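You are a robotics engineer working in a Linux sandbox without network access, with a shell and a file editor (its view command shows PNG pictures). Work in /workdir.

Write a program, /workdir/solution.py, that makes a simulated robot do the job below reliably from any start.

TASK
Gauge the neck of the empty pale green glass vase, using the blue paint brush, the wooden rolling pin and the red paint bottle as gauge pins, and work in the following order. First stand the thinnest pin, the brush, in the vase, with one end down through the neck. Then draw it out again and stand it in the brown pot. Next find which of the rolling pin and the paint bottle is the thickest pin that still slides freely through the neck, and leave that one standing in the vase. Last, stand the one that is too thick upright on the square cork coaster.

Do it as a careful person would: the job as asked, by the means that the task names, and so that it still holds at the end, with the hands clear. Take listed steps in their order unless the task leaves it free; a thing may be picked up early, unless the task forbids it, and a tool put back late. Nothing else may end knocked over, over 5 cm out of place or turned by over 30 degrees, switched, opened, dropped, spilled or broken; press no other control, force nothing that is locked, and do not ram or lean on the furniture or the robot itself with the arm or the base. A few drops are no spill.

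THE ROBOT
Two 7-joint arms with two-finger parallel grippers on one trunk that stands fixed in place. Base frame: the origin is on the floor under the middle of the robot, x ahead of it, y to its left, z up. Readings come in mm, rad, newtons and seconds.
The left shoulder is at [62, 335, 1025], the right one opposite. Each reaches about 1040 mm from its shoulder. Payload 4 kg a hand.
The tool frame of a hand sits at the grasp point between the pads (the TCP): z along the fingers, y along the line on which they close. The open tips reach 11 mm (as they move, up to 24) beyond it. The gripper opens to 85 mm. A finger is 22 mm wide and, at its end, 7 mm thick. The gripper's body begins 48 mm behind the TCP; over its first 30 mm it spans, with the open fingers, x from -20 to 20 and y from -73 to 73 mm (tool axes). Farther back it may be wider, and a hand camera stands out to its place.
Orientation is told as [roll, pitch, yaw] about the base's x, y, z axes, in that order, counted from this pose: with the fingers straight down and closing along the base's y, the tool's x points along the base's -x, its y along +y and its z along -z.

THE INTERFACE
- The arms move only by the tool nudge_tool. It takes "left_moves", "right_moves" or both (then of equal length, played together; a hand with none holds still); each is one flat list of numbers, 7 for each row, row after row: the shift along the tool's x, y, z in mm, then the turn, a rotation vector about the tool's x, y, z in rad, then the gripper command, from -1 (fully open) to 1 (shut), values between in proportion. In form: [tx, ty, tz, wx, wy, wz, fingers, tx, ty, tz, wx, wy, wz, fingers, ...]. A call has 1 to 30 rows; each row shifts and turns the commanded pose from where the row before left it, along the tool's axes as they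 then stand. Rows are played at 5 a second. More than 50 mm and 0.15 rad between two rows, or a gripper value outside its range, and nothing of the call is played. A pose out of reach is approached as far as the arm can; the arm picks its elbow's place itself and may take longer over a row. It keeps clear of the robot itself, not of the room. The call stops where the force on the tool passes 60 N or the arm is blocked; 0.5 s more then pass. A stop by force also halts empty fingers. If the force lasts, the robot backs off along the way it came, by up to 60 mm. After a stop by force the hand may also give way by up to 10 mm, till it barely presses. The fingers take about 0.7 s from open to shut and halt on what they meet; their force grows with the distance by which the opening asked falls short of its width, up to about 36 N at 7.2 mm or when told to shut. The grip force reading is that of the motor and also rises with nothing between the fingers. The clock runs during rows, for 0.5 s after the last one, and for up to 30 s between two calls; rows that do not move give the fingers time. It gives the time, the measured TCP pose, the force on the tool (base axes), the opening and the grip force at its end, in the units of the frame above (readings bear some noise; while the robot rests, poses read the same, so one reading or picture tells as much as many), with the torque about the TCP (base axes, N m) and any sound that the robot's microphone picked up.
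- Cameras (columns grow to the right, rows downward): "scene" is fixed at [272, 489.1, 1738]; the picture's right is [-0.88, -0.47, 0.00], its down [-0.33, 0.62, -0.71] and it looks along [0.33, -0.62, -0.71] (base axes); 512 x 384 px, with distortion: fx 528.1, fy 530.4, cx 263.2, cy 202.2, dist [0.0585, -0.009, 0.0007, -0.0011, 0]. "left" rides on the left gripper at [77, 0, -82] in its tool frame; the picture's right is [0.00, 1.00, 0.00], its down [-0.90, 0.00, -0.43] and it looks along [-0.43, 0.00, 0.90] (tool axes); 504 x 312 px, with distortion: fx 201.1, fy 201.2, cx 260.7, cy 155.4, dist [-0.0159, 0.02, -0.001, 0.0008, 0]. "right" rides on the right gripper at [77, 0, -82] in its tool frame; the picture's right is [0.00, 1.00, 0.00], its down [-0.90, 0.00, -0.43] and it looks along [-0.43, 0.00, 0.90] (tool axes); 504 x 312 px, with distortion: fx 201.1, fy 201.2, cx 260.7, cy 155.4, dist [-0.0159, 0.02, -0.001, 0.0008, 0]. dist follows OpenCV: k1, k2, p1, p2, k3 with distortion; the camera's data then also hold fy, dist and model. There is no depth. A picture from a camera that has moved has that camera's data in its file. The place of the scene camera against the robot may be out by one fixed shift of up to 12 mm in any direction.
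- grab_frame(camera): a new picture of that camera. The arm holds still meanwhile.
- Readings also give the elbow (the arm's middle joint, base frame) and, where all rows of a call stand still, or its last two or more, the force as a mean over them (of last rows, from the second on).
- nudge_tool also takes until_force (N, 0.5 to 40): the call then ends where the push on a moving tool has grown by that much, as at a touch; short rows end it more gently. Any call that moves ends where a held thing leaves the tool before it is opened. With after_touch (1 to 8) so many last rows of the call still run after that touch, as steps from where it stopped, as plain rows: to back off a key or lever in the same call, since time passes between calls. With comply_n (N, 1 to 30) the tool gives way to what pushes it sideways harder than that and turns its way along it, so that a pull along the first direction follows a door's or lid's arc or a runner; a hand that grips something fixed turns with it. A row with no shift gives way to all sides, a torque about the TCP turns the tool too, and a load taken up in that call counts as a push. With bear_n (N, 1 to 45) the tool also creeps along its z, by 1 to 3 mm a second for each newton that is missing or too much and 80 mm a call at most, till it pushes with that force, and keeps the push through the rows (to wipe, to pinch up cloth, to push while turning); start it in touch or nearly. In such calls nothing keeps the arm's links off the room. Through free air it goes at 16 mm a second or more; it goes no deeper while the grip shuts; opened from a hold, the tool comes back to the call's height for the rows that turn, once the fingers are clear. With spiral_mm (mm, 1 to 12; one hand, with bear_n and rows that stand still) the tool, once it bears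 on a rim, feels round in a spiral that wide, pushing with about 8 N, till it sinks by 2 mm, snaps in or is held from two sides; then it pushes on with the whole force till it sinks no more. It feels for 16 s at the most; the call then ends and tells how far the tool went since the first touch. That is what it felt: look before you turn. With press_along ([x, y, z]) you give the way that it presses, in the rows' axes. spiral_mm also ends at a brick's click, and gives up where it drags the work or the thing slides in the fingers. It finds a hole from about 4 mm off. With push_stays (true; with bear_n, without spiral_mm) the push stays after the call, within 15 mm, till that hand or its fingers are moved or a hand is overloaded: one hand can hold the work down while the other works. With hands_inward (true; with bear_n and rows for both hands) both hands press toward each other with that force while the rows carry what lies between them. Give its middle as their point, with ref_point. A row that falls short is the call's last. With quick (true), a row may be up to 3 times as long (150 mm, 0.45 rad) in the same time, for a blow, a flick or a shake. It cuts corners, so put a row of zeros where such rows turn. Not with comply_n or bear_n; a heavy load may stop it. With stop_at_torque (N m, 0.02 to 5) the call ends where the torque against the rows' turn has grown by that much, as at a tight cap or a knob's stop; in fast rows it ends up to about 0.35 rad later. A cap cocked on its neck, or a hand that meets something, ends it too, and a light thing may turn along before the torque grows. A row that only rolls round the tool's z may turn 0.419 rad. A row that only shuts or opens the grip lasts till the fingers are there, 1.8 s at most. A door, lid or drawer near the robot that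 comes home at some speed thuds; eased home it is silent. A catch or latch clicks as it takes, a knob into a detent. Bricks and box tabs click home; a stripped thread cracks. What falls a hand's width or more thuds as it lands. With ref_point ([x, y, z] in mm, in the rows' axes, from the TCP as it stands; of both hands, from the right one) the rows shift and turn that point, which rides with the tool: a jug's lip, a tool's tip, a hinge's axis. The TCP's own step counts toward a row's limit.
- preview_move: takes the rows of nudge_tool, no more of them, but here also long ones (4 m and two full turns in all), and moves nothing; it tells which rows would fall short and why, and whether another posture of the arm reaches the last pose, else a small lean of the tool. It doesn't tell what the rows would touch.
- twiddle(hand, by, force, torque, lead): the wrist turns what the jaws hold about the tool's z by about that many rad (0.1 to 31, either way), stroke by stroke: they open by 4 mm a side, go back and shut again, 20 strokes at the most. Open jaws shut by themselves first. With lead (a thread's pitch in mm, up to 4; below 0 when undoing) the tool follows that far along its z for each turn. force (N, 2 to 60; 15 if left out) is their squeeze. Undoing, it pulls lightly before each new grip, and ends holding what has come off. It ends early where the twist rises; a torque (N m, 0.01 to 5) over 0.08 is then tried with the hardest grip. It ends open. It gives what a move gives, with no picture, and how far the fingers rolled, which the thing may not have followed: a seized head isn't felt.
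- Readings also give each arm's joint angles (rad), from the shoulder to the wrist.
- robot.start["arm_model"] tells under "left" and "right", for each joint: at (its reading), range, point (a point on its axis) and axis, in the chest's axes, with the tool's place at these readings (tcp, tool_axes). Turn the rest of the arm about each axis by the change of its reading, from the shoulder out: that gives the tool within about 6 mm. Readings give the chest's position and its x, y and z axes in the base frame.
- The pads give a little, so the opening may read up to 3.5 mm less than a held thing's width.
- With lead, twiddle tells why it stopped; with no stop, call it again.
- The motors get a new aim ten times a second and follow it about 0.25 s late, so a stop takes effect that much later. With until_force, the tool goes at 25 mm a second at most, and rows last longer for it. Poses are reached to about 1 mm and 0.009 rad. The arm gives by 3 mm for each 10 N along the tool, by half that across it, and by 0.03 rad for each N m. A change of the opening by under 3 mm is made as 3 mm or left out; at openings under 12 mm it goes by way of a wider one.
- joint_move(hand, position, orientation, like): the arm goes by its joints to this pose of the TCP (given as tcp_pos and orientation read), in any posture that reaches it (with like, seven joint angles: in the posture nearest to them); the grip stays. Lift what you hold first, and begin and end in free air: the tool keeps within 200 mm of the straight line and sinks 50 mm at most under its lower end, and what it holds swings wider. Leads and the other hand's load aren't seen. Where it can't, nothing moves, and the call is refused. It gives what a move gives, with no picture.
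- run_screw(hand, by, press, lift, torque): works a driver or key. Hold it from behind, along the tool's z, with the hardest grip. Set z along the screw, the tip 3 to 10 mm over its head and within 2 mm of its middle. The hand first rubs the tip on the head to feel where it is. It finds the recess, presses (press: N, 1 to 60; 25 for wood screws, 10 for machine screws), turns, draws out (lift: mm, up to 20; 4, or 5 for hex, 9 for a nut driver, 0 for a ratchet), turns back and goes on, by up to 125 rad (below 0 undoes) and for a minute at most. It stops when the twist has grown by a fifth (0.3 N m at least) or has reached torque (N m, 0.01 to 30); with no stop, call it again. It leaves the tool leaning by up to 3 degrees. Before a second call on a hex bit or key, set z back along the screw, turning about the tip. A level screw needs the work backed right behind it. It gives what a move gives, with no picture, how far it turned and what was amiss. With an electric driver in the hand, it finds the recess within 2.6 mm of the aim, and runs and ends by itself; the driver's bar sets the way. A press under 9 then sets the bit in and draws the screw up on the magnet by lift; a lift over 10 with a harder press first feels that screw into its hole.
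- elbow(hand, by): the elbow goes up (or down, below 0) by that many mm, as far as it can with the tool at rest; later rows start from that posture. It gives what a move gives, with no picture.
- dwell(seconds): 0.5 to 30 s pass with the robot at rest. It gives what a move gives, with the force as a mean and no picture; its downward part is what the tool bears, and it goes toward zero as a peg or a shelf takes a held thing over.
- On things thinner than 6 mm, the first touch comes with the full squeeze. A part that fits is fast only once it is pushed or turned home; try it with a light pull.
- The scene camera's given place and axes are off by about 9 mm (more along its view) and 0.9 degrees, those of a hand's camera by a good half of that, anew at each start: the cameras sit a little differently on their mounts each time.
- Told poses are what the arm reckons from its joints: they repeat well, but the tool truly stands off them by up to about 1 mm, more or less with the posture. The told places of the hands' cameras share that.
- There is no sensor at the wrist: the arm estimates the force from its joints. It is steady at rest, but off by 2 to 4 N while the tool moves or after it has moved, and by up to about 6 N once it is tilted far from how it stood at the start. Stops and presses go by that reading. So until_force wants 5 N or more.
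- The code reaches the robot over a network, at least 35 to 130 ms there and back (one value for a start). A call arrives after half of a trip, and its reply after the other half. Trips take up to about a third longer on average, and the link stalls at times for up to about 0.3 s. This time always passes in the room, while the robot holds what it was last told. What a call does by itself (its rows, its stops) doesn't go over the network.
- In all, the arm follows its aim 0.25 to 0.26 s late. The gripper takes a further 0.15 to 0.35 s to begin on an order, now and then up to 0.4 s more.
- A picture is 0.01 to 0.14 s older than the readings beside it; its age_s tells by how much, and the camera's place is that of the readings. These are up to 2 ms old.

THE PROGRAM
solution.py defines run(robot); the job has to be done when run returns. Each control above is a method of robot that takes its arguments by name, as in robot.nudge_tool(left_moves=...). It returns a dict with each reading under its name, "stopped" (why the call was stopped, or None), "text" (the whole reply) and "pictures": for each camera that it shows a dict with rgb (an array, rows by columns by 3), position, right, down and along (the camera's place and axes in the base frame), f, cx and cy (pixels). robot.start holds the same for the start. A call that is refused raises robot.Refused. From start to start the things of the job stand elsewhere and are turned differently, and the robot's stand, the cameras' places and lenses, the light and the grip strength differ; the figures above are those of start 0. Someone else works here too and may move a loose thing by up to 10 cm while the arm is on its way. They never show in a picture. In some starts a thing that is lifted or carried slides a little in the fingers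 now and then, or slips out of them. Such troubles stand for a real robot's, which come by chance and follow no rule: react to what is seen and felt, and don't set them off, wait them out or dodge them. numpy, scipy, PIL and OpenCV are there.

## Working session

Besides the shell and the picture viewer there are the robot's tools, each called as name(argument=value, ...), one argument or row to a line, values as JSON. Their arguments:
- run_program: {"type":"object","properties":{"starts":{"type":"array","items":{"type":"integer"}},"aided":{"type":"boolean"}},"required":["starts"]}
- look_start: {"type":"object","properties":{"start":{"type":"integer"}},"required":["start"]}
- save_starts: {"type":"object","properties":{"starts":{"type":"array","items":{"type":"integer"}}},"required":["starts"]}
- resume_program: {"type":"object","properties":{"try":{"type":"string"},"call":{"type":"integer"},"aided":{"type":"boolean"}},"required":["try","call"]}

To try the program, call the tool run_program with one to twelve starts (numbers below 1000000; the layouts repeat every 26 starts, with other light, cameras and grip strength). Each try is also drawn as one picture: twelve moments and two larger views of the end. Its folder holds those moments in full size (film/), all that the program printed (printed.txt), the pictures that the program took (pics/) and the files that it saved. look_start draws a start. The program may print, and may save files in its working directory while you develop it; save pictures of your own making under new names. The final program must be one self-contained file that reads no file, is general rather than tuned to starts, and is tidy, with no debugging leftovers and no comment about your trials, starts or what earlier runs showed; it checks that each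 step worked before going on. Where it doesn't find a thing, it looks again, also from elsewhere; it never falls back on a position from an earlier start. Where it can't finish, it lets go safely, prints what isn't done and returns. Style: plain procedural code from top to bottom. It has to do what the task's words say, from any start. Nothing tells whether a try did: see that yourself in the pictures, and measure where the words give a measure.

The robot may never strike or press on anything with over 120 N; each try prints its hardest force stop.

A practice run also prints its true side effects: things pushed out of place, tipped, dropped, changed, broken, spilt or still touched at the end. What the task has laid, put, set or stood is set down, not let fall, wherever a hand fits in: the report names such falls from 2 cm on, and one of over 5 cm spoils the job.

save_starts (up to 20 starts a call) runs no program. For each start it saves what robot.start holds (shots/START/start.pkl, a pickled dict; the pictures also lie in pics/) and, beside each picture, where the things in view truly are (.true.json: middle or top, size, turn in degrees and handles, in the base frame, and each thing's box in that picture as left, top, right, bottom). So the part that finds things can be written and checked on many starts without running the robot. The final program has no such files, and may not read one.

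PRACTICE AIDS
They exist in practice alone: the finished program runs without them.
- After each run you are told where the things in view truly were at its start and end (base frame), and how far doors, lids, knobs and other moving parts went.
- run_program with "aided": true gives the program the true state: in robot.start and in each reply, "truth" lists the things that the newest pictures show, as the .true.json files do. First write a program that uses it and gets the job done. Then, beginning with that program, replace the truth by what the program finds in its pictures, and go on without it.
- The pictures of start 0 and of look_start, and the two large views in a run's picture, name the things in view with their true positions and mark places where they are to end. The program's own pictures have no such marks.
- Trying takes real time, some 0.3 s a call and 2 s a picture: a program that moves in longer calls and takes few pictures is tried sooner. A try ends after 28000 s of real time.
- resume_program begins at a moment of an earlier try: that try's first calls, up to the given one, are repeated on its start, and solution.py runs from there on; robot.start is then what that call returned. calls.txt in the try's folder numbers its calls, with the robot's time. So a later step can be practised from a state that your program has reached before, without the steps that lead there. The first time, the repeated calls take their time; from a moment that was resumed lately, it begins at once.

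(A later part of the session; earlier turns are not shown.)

View /workdir/dev/v.png

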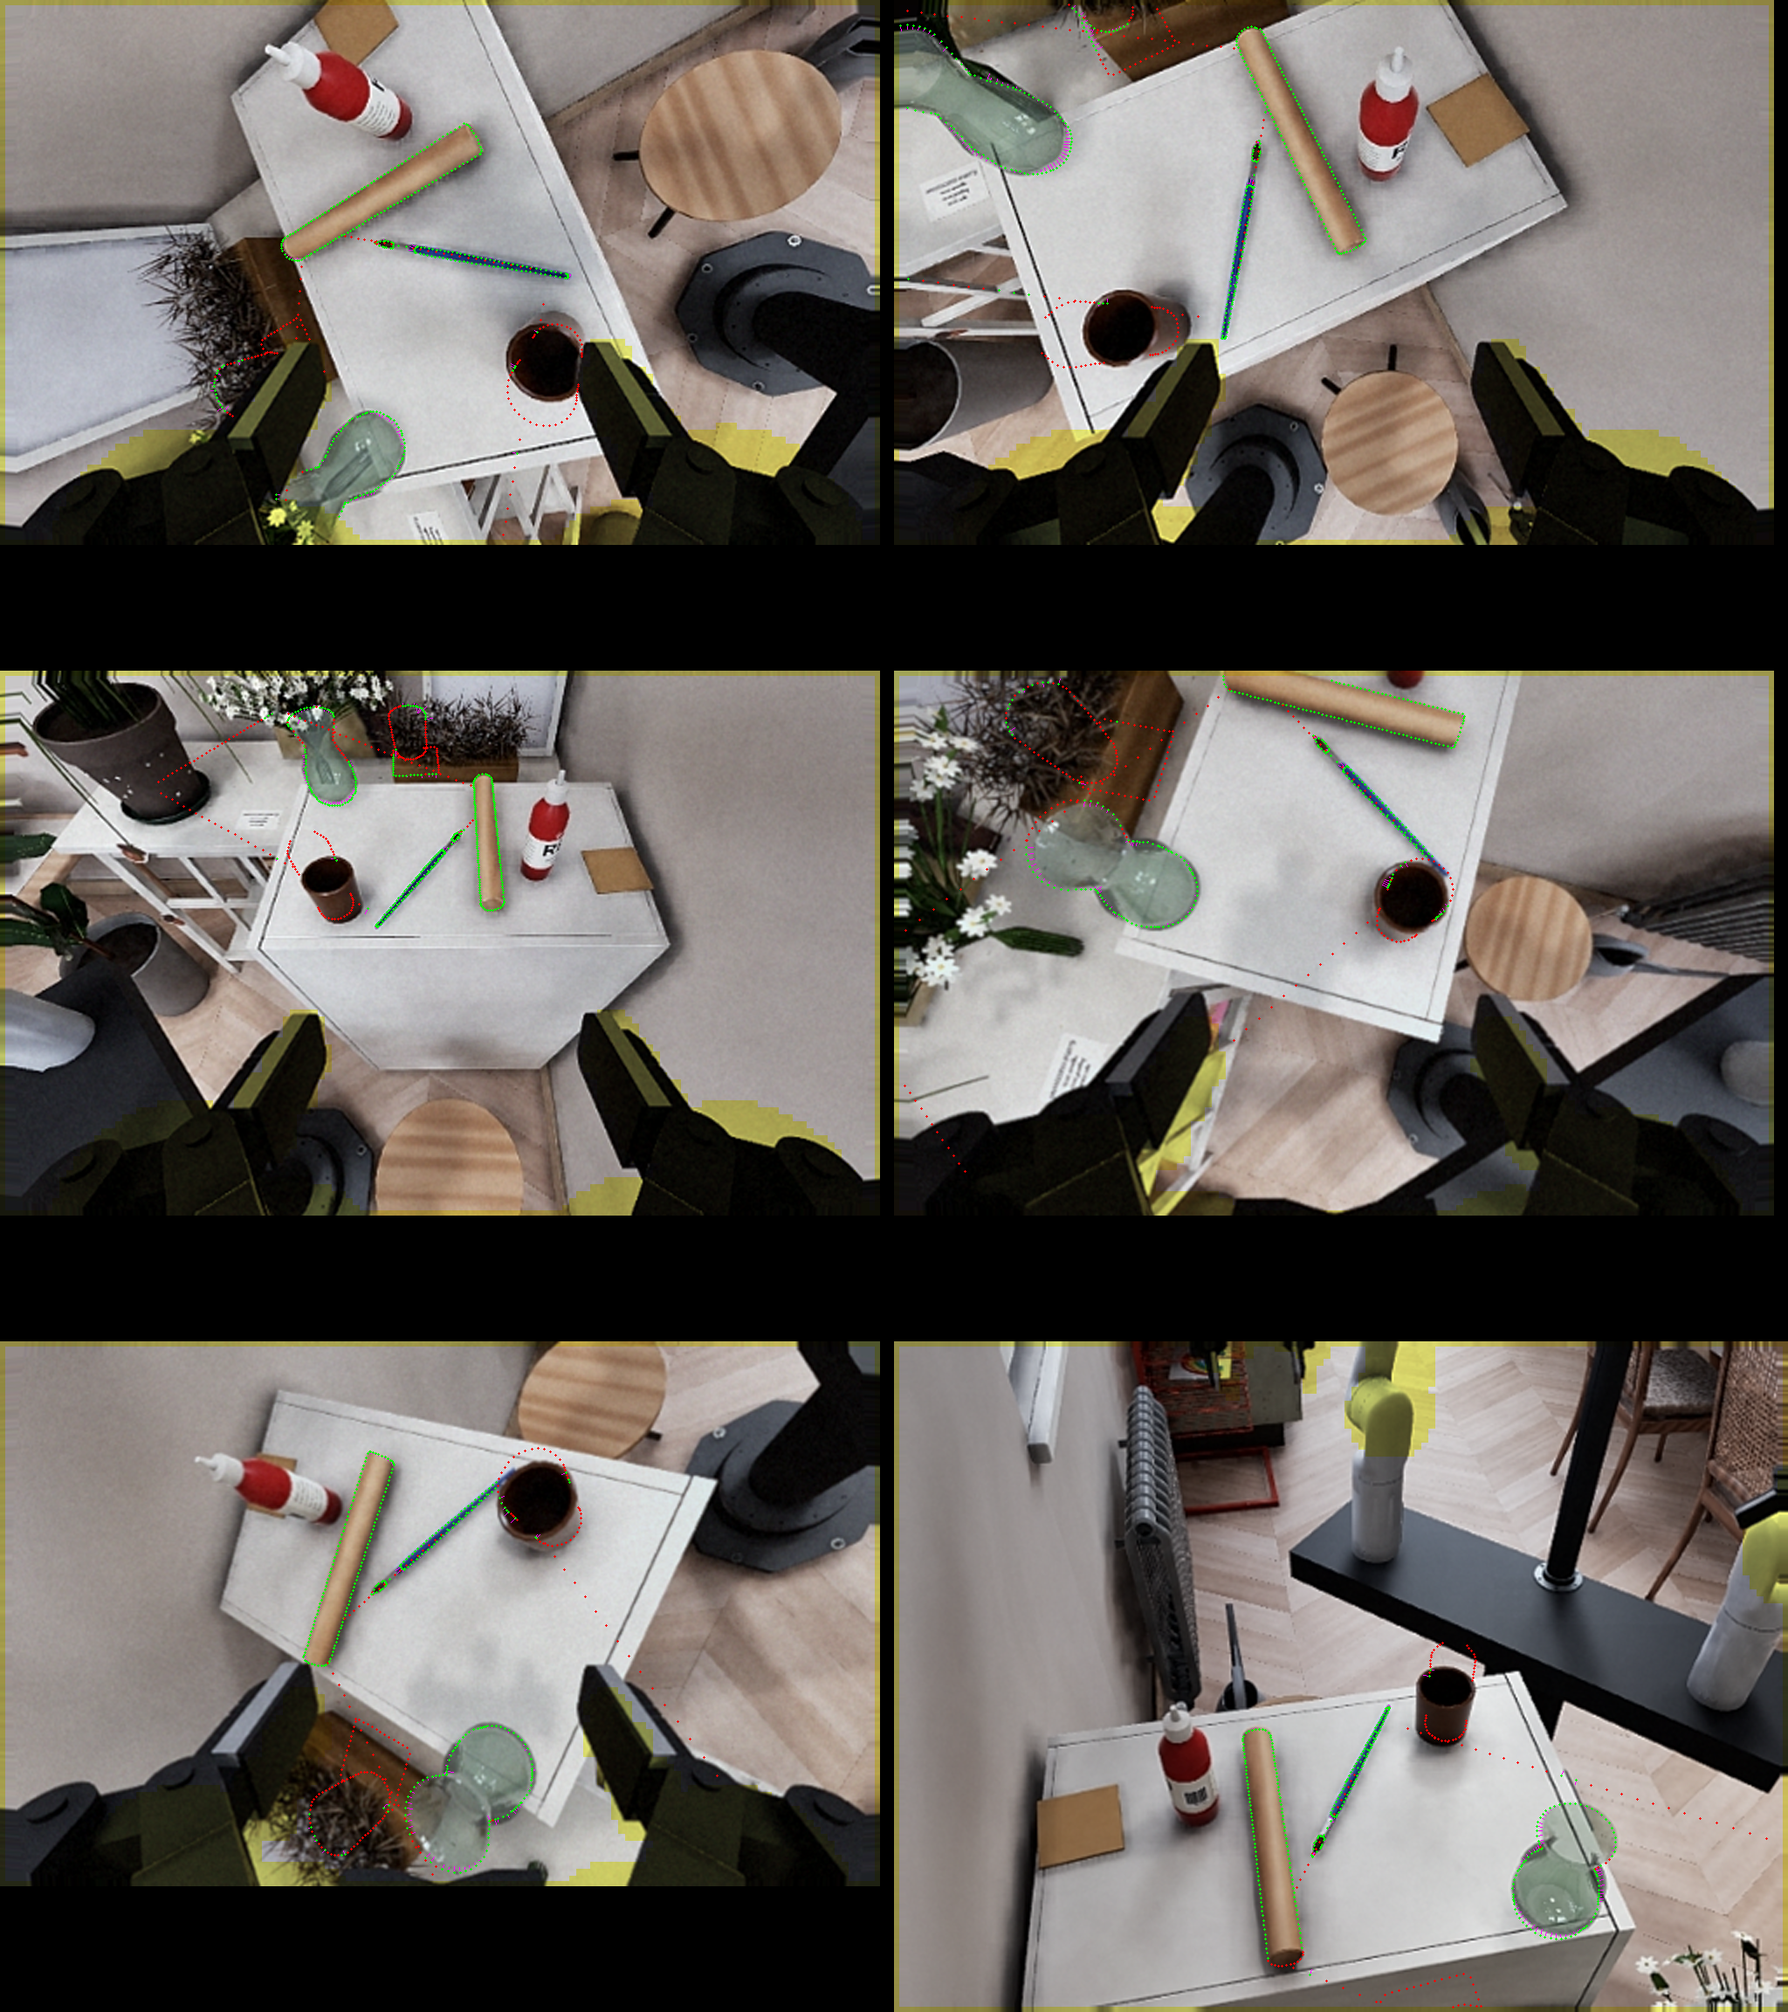

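```bash
cd /workdir; ls; ls src dev runs; wc -l src/*.py dev/*.py; cat src/a_base.py
```

```text
dev
pics
runs
shots
solution.py
src
start0
dev:
col.py
common.py
exp_head.py
kin0.py
kin1.py
m0.png
m1.png
m2.png
m3.png
mont.py
summ.py
survey_tail.py
t1.py
v.png
v2.png

runs:
003_start0
004_start0
005_start12
006_start3
006_start6
007_start0
007_start15
007_start17
007_start22
007_start24
007_start33
007_start44
007_start45
007_start8
007_start9

src:
a_base.py
b_kin.py
c_clear.py
d_move.py
e_see.py
f_find.py
  145 src/a_base.py
   75 src/b_kin.py
  122 src/c_clear.py
  152 src/d_move.py
  244 src/e_see.py
  117 src/f_find.py
   29 dev/col.py
   68 dev/common.py
   71 dev/exp_head.py
   23 dev/kin0.py
   43 dev/kin1.py
   11 dev/mont.py
   13 dev/summ.py
   31 dev/survey_tail.py
    7 dev/t1.py
 1151 total
"""Gauge the neck of a glass vase with a brush, a rolling pin and a paint bottle.

Lengths are in mm and angles in rad. A pose is a 4 x 4 matrix in the base frame.
The frame of a thing sits in the middle of its foot, with z along its axis.
"""
import itertools
import warnings
from types import SimpleNamespace

import cv2
import numpy as np
from scipy.sparse.csgraph import dijkstra
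from scipy.spatial.distance import cdist
from scipy.spatial.transform import Rotation

HANDS = ("left", "right")
OTHER = {"left": "right", "right": "left"}
X, Y, Z = np.eye(3)
FINGERS_DOWN = np.diag([-1.0, 1.0, -1.0])
OPEN = 85.0

# Outlines of the round things, as (height, radius) from the foot up.
PROFILE = {
    "brush": [(0, 1.8), (125, 4.3), (173, 3.8), (206, 3.4), (216, 4.2), (230, 0.8)],
    "rolling pin": [(0, 16), (1.5, 17), (278.5, 17), (280, 16)],
    "bottle": [(0, 23), (4, 25), (118, 25), (138, 13), (153, 13), (156, 4), (172, 2.5)],
    "vase": [(0, 30), (10, 38), (30, 42), (55, 38), (80, 28), (100, 23), (136, 35)],
    "pot": [(0, 29), (8, 32), (70, 35)],
}
# The parts of each thing that show a telling colour, as colour and range of heights.
COLOURS = {
    "brush": [("blue", 0, 173), ("dark", 206, 230)],
    "rolling pin": [("wood", 0, 280)],
    "bottle": [("red", 0, 20), ("red", 85, 136)],
    "vase": [("green", 0, 136)],
    "pot": [("dark", 0, 70)],
    "coaster": [("cork", 0, 4)],
}
PINS = ("brush", "rolling pin", "bottle")
THINGS = PINS + ("vase", "pot", "coaster")
COASTER_HALF, COASTER_TOP = 45.0, 4.0
VESSEL_FLOOR = 5.0

# The cabinet's frame sits in the middle of its top, with x toward the wall.
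CABINET_HALF = np.array([300.0, 183.0])
CABINET_HEIGHT = 930.0
WALL_GAP = 5.0
SEAMS = ((-281.0, -165.0), (294.0, 165.0))

EDGE_NOISE = 1.0
# How freely a fit may shift a thing along and turn it about three axes.
RESTING = (30, 30, 0.01, 1e-5, 1e-5, 0.3)


class Trouble(Exception):
    """A step did not work out."""


# ---------------------------------------------------------------- geometry

def unit(vectors):
    return vectors / np.maximum(np.linalg.norm(vectors, axis=-1, keepdims=True), 1e-12)


def turn(rotation_vectors):
    vectors = np.asarray(rotation_vectors, float)
    matrices = Rotation.from_rotvec(vectors.reshape(-1, 3)).as_matrix()
    return matrices.reshape(vectors.shape[:-1] + (3, 3))


def about(axis, angles):
    return turn(np.asarray(angles, float)[..., None] * axis)


def turn_vector(matrices):
    vectors = Rotation.from_matrix(matrices.reshape(-1, 3, 3)).as_rotvec()
    return vectors.reshape(matrices.shape[:-2] + (3,))


def frame(position=(0, 0, 0), rotation=np.eye(3)):
    position, rotation = np.asarray(position, float), np.asarray(rotation, float)
    pose = np.zeros(np.broadcast_shapes(position.shape[:-1], rotation.shape[:-2]) + (4, 4))
    pose[..., :3, :3], pose[..., :3, 3], pose[..., 3, 3] = rotation, position, 1
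    return pose


def spin(axis, angles):
    return frame(rotation=about(axis, angles))


def inverse(pose):
    rotation = np.swapaxes(pose[..., :3, :3], -1, -2)
    return frame(-(rotation @ pose[..., :3, 3:])[..., 0], rotation)


def apply(pose, points):
    return points @ np.swapaxes(pose[..., :3, :3], -1, -2) + pose[..., None, :3, 3]


def shifted(pose, shift):
    return frame(pose[..., :3, 3] + shift, pose[..., :3, :3])


def along(position, axis):
    """Poses at these positions whose z points along these axes."""
    axis = unit(np.asarray(axis, float))
    heading = np.arctan2(axis[..., 1], axis[..., 0])
    tilt = np.arccos(np.clip(axis[..., 2], -1, 1))
    return frame(position, about(Z, heading) @ about(Y, tilt))


def grid(*values):
    """All combinations of the values, as one array for each kind of value."""
    return [column.ravel() for column in np.meshgrid(*values, indexing="ij")]


def length_of(name):
    return COASTER_TOP if name == "coaster" else PROFILE[name][-1][0]


def radius_at(name, height):
    return np.interp(height, *np.transpose(PROFILE[name]))


def radius_of(name):
    return COASTER_HALF * 2 ** 0.5 if name == "coaster" else max(r for _, r in PROFILE[name])


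def tilt_of(pose):
    return np.arccos(np.clip(pose[..., 2, 2], -1, 1))


def axis_points(name, pose, count=2):
    return apply(pose, np.linspace(0, length_of(name), count)[:, None] * Z)


def apart(name, pose, other):
    """How far the ends of a thing lie from each other in two poses."""
    ends, other_ends = axis_points(name, pose), axis_points(name, other)
    distance = np.linalg.norm(ends - other_ends, axis=-1).max(-1)
    if name == "rolling pin":
        return np.minimum(distance, np.linalg.norm(ends - other_ends[..., ::-1, :], axis=-1).max(-1))
    return distance
```

```bash
cd /workdir; cat src/b_kin.py src/c_clear.py src/d_move.py
```

```text
# ---------------------------------------------------------------- kinematics

def read_arm(start, hand):
    """The arm's joint axes and tool pose, with all joints at zero."""
    model, chest = start["arm_model"][hand], np.array(start["chest position"])
    tool_axes = Rotation.from_matrix(np.transpose(model["tool_axes"])).as_matrix()
    arm = SimpleNamespace(axes=unit(np.array(model["axis"])), points=model["point"] + chest,
                          tool=frame(model["tcp"] + chest, tool_axes), limits=np.array(model["range"]))
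    tool, points, axes = forward(arm, -np.array([model["at"]]))
    arm.tool, arm.points, arm.axes = tool[0], points[0], axes[0]
    return arm


def forward(arm, joints):
    """Tool poses, joint points and joint axes for rows of joint angles."""
    rotation, shift = np.tile(np.eye(3), (len(joints), 1, 1)), np.zeros((len(joints), 3))
    points, axes = np.empty((2, len(joints), 7, 3))
    sines, versines = np.sin(joints)[..., None, None], 1 - np.cos(joints)[..., None, None]
    for i in range(7):
        points[:, i], axes[:, i] = rotation @ arm.points[i] + shift, rotation @ arm.axes[i]
        skew = np.cross(np.eye(3), arm.axes[i])
        rotation = rotation @ (np.eye(3) + sines[:, i] * skew + versines[:, i] * (skew @ skew))
        shift = points[:, i] - rotation @ arm.points[i]
    return frame(shift, rotation) @ arm.tool, points, axes


def euler_zyz(rotation, sign):
    return np.stack([np.arctan2(sign * rotation[:, 1, 2], sign * rotation[:, 0, 2]),
                     sign * np.arccos(np.clip(rotation[:, 2, 2], -1, 1)),
                     np.arctan2(sign * rotation[:, 2, 1], -sign * rotation[:, 2, 0])], axis=1)


def rough_joints(arm, tools, swivel, wrist_sign):
    """Joint angles in closed form, neglecting the links' small side offsets."""
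    shoulder = np.append(arm.points[5, :2], arm.points[1, 2])
    upper, fore = np.diff(arm.points[[1, 3, 5], 2])
    reach = tools[:, :3, 3] - tools[:, :3, 2] * (arm.tool[2, 3] - arm.points[5, 2]) - shoulder
    span = np.linalg.norm(reach, axis=1)
    elbow = np.arccos(np.clip((span ** 2 - upper ** 2 - fore ** 2) / (2 * upper * fore), -1, 1))
    lean = np.arccos(reach[:, 2] / span) - np.arctan2(fore * np.sin(elbow), upper + fore * np.cos(elbow))
    heading = np.arctan2(reach[:, 1], reach[:, 0])
    upper_arm = about(unit(reach), swivel) @ about(Z, heading) @ about(Y, lean)
    first = euler_zyz(upper_arm, np.where(upper_arm[:, 2, 0] <= 0, 1, -1))
    rest = np.swapaxes(upper_arm @ about(Y, elbow), 1, 2) @ tools[:, :3, :3] @ arm.tool[:3, :3].T
    return np.column_stack([first, elbow, euler_zyz(rest, wrist_sign)]) * np.sign(arm.axes.sum(axis=1))


def track(arm, joints, tools, rounds=3):
    """Take the joints to nearby tool poses by the least joint motion; also says which got there."""
    for done in range(rounds + 1):
        now, points, axes = forward(arm, joints)
        error = np.hstack([(tools[..., :3, 3] - now[:, :3, 3]) / 300,
                           turn_vector(tools[..., :3, :3] @ np.swapaxes(now[:, :3, :3], 1, 2))])
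        if done == rounds:
            return joints, np.abs(error).max(axis=1) < 0.002
        slopes = np.concatenate([np.cross(axes, now[:, None, :3, 3] - points) / 300, axes], axis=2)
        normal = np.swapaxes(slopes, 1, 2) @ slopes + 1e-4 * np.eye(6)
        joints = joints + np.clip((slopes @ np.linalg.solve(normal, error[..., None]))[..., 0], -0.3, 0.3)


def strain(arm, joints):
    """0 for an easy posture, 1 and more close to a joint's end or to a straight elbow or wrist."""
    room = np.minimum(joints - arm.limits[:, 0], arm.limits[:, 1] - joints).min(axis=-1)
    terms = [(0.4 - room) / 0.32, (0.7 - joints[..., 3]) / 0.4, (0.6 - np.abs(joints[..., 5])) / 0.35]
    return np.maximum(np.max(terms, axis=0), 0)


def postures(arm, tools):
    """Rough joint angles that reach the tool poses, and the index of the pose that each reaches."""
    index, swivel, sign = grid(np.arange(len(tools)), np.radians([-50, -25, 0, 25, 50]), [-1, 1])
    joints = rough_joints(arm, tools[index], swivel, sign)
    good = strain(arm, joints) < 1
    return joints[good], index[good]


# ---------------------------------------------------------------- clearance

def tip_reach(opening):
    """How far the finger tips stand beyond the TCP."""
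    return np.sqrt(57.15 ** 2 - (opening / 2 - 4.9) ** 2) - 32.6


def pad_spheres(opening):
    """Spheres, as rows of x, y, z and radius in the tool frame, that cover the finger pads."""
    return np.array([(x, side * (opening / 2 + 5), tip_reach(opening) - back, 5.5)
                     for x in (-6, 6) for side in (-1, 1) for back in (5, 18, 31)])


def body_spheres(opening):
    """Spheres that cover the finger links, the gripper's body, its cameras and the wrist."""
    knuckle = np.array([opening / 2 + 14, tip_reach(opening) - 50])
    crank = np.array([58, -72 - 20 * opening / OPEN])
    paired = [(x, *link, 14) for x in (-6, 6) for link in (knuckle, (knuckle + crank) / 2, crank)]
    paired += [(0, opening / 4 + 10, tip_reach(opening) - 68, 19), (0, 18, -88, 26),
               (80, 10, -100, 21), (54, 28, -155, 25), (-36, 8, -104, 22)]
    single = [(0, 0, z, 42) for z in (-122, -150, -185, -220, -250)]
    single += [(55, 0, -117, 12), (54, 0, -155, 25), (0, 0, -280, 50), (0, 0, -310, 64)]
    return np.array(paired + [(x, -y, z, r) for x, y, z, r in paired] + single)


def thing_spheres(name, pose):
    radius = radius_of(name)
    heights = np.linspace(radius, length_of(name) - 4 if name == "bottle" else length_of(name) - radius, 14)
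    return np.column_stack([apply(pose, heights[:, None] * Z), radius_at(name, heights) + 1])


def placed(poses, spheres):
    centres = apply(poses, spheres[:, :3])
    return np.concatenate([centres, np.broadcast_to(spheres[:, 3:], centres.shape[:-1] + (1,))], axis=-1)


def link_spheres(points):
    """Spheres that cover the upper arm and the forearm, from the joints' points."""
    shares = np.linspace(0, 1, 6)[:, None]
    upper = points[:, 1:2] + (points[:, 3:4] - points[:, 1:2]) * shares
    fore = points[:, 3:4] + (points[:, 5:6] - points[:, 3:4]) * shares[1:-1]
    radii = np.broadcast_to(np.array([68, 54, 52, 52, 56, 70, 58, 50, 46, 48.0])[:, None], (len(points), 10, 1))
    return np.concatenate([np.concatenate([upper, fore], axis=1), radii], axis=-1)


def arm_spheres(arm, joints, on_tool):
    tools, points, _ = forward(arm, joints)
    return np.concatenate([placed(tools, on_tool), link_spheres(points)], axis=1)


def solid(pose, half_sizes, radius=0.0):
    """A box about the pose, widened in its x and y by the radius: with no width, a cylinder."""
    return inverse(pose), np.array(half_sizes, float), radius


def box(pose, low, high):
    return solid(pose @ frame(np.add(low, high) / 2), np.subtract(high, low) / 2)


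def thing_solids(name, pose):
    if name == "coaster":
        return [box(pose, (-COASTER_HALF, -COASTER_HALF, 0), (COASTER_HALF, COASTER_HALF, COASTER_TOP))]
    parts = {"bottle": [(0, 128, 25), (128, 172, 15)], "vase": [(0, 80, 44), (80, 136, 38)]}
    return [solid(pose @ frame(Z * (low + high) / 2), (0, 0, (high - low) / 2), radius)
            for low, high, radius in parts.get(name, [(0, length_of(name), radius_of(name))])]


def cabinet_solid(cell):
    return box(cell.cabinet, (*-CABINET_HALF, -CABINET_HEIGHT), (*CABINET_HALF, 0))


def room_solids(cell):
    """The wall behind the cabinet, and the plants beyond its far side."""
    wall, side = CABINET_HALF
    return [box(cell.cabinet, (wall + WALL_GAP, -2000, -1000), (wall + 500, 2000, 2000)),
            box(cell.cabinet, (-1200, side + 50, -1000), (-100, 1000, 235)),
            box(cell.cabinet, (-100, side + 70, -1000), (wall, 1000, 130)),
            box(cell.cabinet, (-1200, side, -1000), (-520, 1000, 800))]


def obstacles(cell, leave_out=()):
    """All that a hand must keep clear of, apart from the other arm."""
    if cell.cabinet is None:
        return [box(frame(), (260, -1000, 0), (1400, 1000, CABINET_HEIGHT + 220))]
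    solids = room_solids(cell) + ([] if "cabinet" in leave_out else [cabinet_solid(cell)])
    for name, pose in cell.things.items():
        if name not in leave_out and name != cell.held:
            solids += thing_solids(name, pose)
    return solids


def clearance(spheres, solids, others=None):
    """The least gap of each set of spheres to the solids and to some other spheres."""
    centres, radii = spheres[..., :3], spheres[..., 3]
    gaps = np.full(radii.shape, 1000.0)
    for to_solid, half_sizes, radius in solids:
        out = np.abs(centres @ to_solid[:3, :3].T + to_solid[:3, 3]) - half_sizes
        dx, dy, dz = out[..., 0], out[..., 1], out[..., 2]
        across = np.hypot(np.maximum(dx, 0), np.maximum(dy, 0)) + np.minimum(np.maximum(dx, dy), 0) - radius
        gap = np.hypot(np.maximum(across, 0), np.maximum(dz, 0)) + np.minimum(np.maximum(across, dz), 0)
        gaps = np.minimum(gaps, gap)
    if others is not None:
        between = cdist(centres.reshape(-1, 3), others[:, :3]) - others[:, 3]
        gaps = np.minimum(gaps, between.min(axis=1).reshape(gaps.shape))
    return (gaps - radii).min(axis=-1)


def hand_spheres(cell, hand):
    """Spheres in the tool frame that cover the hand as it is now, and what it holds."""
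    opening = opening_of(cell, hand)
    spheres = [pad_spheres(opening), body_spheres(opening)]
    if cell.held and cell.holder == hand:
        spheres.append(thing_spheres(cell.held, cell.in_hand))
    return np.vstack(spheres)


def resting_spheres(cell, hand, joints=None):
    """A whole arm as an obstacle to the other one, with some room to spare."""
    joints = joints_of(cell, hand) if joints is None else joints
    return arm_spheres(cell.arms[hand], joints[None], hand_spheres(cell, hand))[0] + [0, 0, 0, 25]


# ---------------------------------------------------------------- moving

def tool_of(cell, hand):
    rotation = Rotation.from_euler("xyz", cell.reading[hand + "_orientation"]).as_matrix()
    return frame(cell.reading[hand + "_tcp_pos"], rotation @ FINGERS_DOWN)


def joints_of(cell, hand):
    return np.array(cell.reading[hand + "_joint angles"])


def opening_of(cell, hand):
    return float(np.clip(cell.reading[hand + "_grip_width"], 0, OPEN))


def take_reading(cell, reply):
    cell.reading = reply
    if cell.held:
        cell.things[cell.held] = tool_of(cell, cell.holder) @ cell.in_hand


def play(cell, hand, steps, **options):
    """Play rows of shifts and turns, with the grip as it was last ordered."""
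    rows = np.column_stack([steps, np.full(len(steps), 1 - 2 * cell.asked[hand] / OPEN)])
    take_reading(cell, cell.robot.nudge_tool(**{hand + "_moves": rows.ravel().tolist()}, **options))


def set_fingers(cell, hand, opening):
    cell.asked[hand] = opening
    play(cell, hand, np.zeros((1, 6)))
    play(cell, hand, np.zeros((2, 6)))


def move_straight(cell, hand, goal, step=20.0, **options):
    """Move the tool along a straight line, by so many mm a row; says whether it ran to the end."""
    way = inverse(tool_of(cell, hand)) @ goal
    twist = turn_vector(way[:3, :3])
    count = int(max(np.linalg.norm(way[:3, 3]) / step, np.linalg.norm(twist) / 0.06) + 1)
    shifts = way[:3, 3] / count @ about(twist / count, np.arange(count))
    steps = np.column_stack([shifts, np.tile(twist / count, (count, 1))])
    for first in range(0, count, 30):
        play(cell, hand, steps[first:first + 30], **options)
        if cell.reading["stopped"]:
            return False
    return np.linalg.norm(tool_of(cell, hand)[:3, 3] - goal[:3, 3]) < 4


def find_route(cell, hand, goal, margin=25.0):
    """Postures that lead, by straight joint moves clear of everything, to the goal posture."""
    arm, start = cell.arms[hand], joints_of(cell, hand)
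    on_tool, solids = hand_spheres(cell, hand), obstacles(cell)
    other_arm = resting_spheres(cell, OTHER[hand])
    ends = np.array([start, goal])
    end_gaps = clearance(arm_spheres(arm, ends, on_tool), solids, other_arm)
    carries_bottle = cell.held == "bottle" and cell.holder == hand
    most_tilt = tilt_of(forward(arm, ends)[0] @ cell.in_hand).max() + 0.6 if carries_bottle else None

    def free(joints):
        wanted = np.minimum((end_gaps - 2 + 30 * cdist(joints, ends)).min(axis=1), margin)
        good = clearance(arm_spheres(arm, joints, on_tool), solids, other_arm) >= wanted
        if carries_bottle:
            good &= tilt_of(forward(arm, joints)[0] @ cell.in_hand) < most_tilt
        return good

    def free_between(a, b):
        return free(np.linspace(a, b, int(np.linalg.norm(b - a) / 0.025) + 3)).all()

    if free_between(start, goal):
        return ends
    spread = cell.dice.uniform(0.05, 0.6, (500, 1)) * [1, 1, 0.6, 1, 1.3, 1.3, 1]
    nodes = start + (goal - start) * cell.dice.uniform(0, 1, (500, 1)) + spread * cell.dice.normal(size=(500, 7))
    nodes = np.clip(nodes, arm.limits[:, 0] + 0.12, arm.limits[:, 1] - 0.12)
    nodes = nodes[nodes[:, 3] > 0.3]
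    nodes = np.vstack([ends, nodes[free(nodes)][:200]])
    weighted = nodes * [2, 2, 1.5, 1.5, 1, 1, 0.6]
    costs, checked = cdist(weighted, weighted) + 0.25, set()
    for _ in range(400):
        total, previous = dijkstra(costs, indices=1, return_predecessors=True)
        if not np.isfinite(total[0]):
            break
        chain = [0]
        while chain[-1] != 1:
            chain.append(previous[chain[-1]])
        for a, b in itertools.pairwise(chain):
            if (a, b) not in checked and not free_between(nodes[a], nodes[b]):
                costs[a, b] = costs[b, a] = 0
                break
            checked.add((a, b))
        else:
            return nodes[chain]
    return None


def hops(arm, start, end):
    """Cut a straight joint move into pieces over which the tool goes nearly straight."""
    for count in range(1, 12):
        joints = np.linspace(start, end, 2 * count + 1)
        places = forward(arm, joints)[0][:, :3, 3]
        bulge = np.linalg.norm(places[1::2] - (places[:-1:2] + places[2::2]) / 2, axis=1).max()
        if bulge < 35 and np.abs(end - start).max() / count < 1.6:
            break
    return joints[2::2]


def follow_route(cell, hand, route):
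    arm = cell.arms[hand]
    for joints in np.vstack([hops(arm, a, b) for a, b in itertools.pairwise(route)]):
        tool = forward(arm, joints[None])[0][0]
        rotation = Rotation.from_matrix(tool[:3, :3] @ FINGERS_DOWN)
        with warnings.catch_warnings(action="ignore"):
            orientation = rotation.as_euler("xyz").tolist()
        try:
            take_reading(cell, cell.robot.joint_move(hand=hand, position=tool[:3, 3].tolist(),
                                                     orientation=orientation, like=joints.tolist()))
        except cell.robot.Refused as reason:
            raise Trouble(f"the {hand} arm refused a move: {reason}") from None
        if np.linalg.norm(tool_of(cell, hand)[:3, 3] - tool[:3, 3]) > 12:
            raise Trouble(f"the {hand} arm was held up on its way")


def travel(cell, hand, tools, costs=0.0):
    """Bring the hand to the handiest of these poses; says whether it could reach one."""
    arm = cell.arms[hand]
    joints, index = postures(arm, tools)
    if not len(joints):
        return False
    joints, arrived = track(arm, joints, tools[index])
    gaps = clearance(arm_spheres(arm, joints, hand_spheres(cell, hand)), obstacles(cell),
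                     resting_spheres(cell, OTHER[hand]))
    costs = np.broadcast_to(costs, len(tools))[index] + posture_cost(arm, joints)
    costs = costs + 0.5 * np.linalg.norm(joints - joints_of(cell, hand), axis=1)
    usable = np.flatnonzero(arrived & (gaps > 25))
    for i in usable[np.argsort(costs[usable])][:4]:
        route = find_route(cell, hand, joints[i])
        if route is not None:
            follow_route(cell, hand, route)
            return True
    return False


def posture_cost(arm, joints):
    """Low for postures with the elbow up and room at all joints."""
    return strain(arm, joints) ** 2 + 0.5 * np.abs(np.sin(joints[:, 1]) * np.sin(joints[:, 2]))


def view_poses(cell, hand, target, distance, heading, dip, roll):
    """Tool poses from which the hand's camera has the target a little above the middle of its picture."""
    sight = about(Z, heading) @ about(Y, dip)
    rotation = sight @ about(X, roll) @ about(Y, 0.17) @ np.column_stack([-Y, -Z, X])
    return frame(target - sight[..., 0] * np.asarray(distance)[..., None], rotation) @ inverse(cell.mounts[hand])
```

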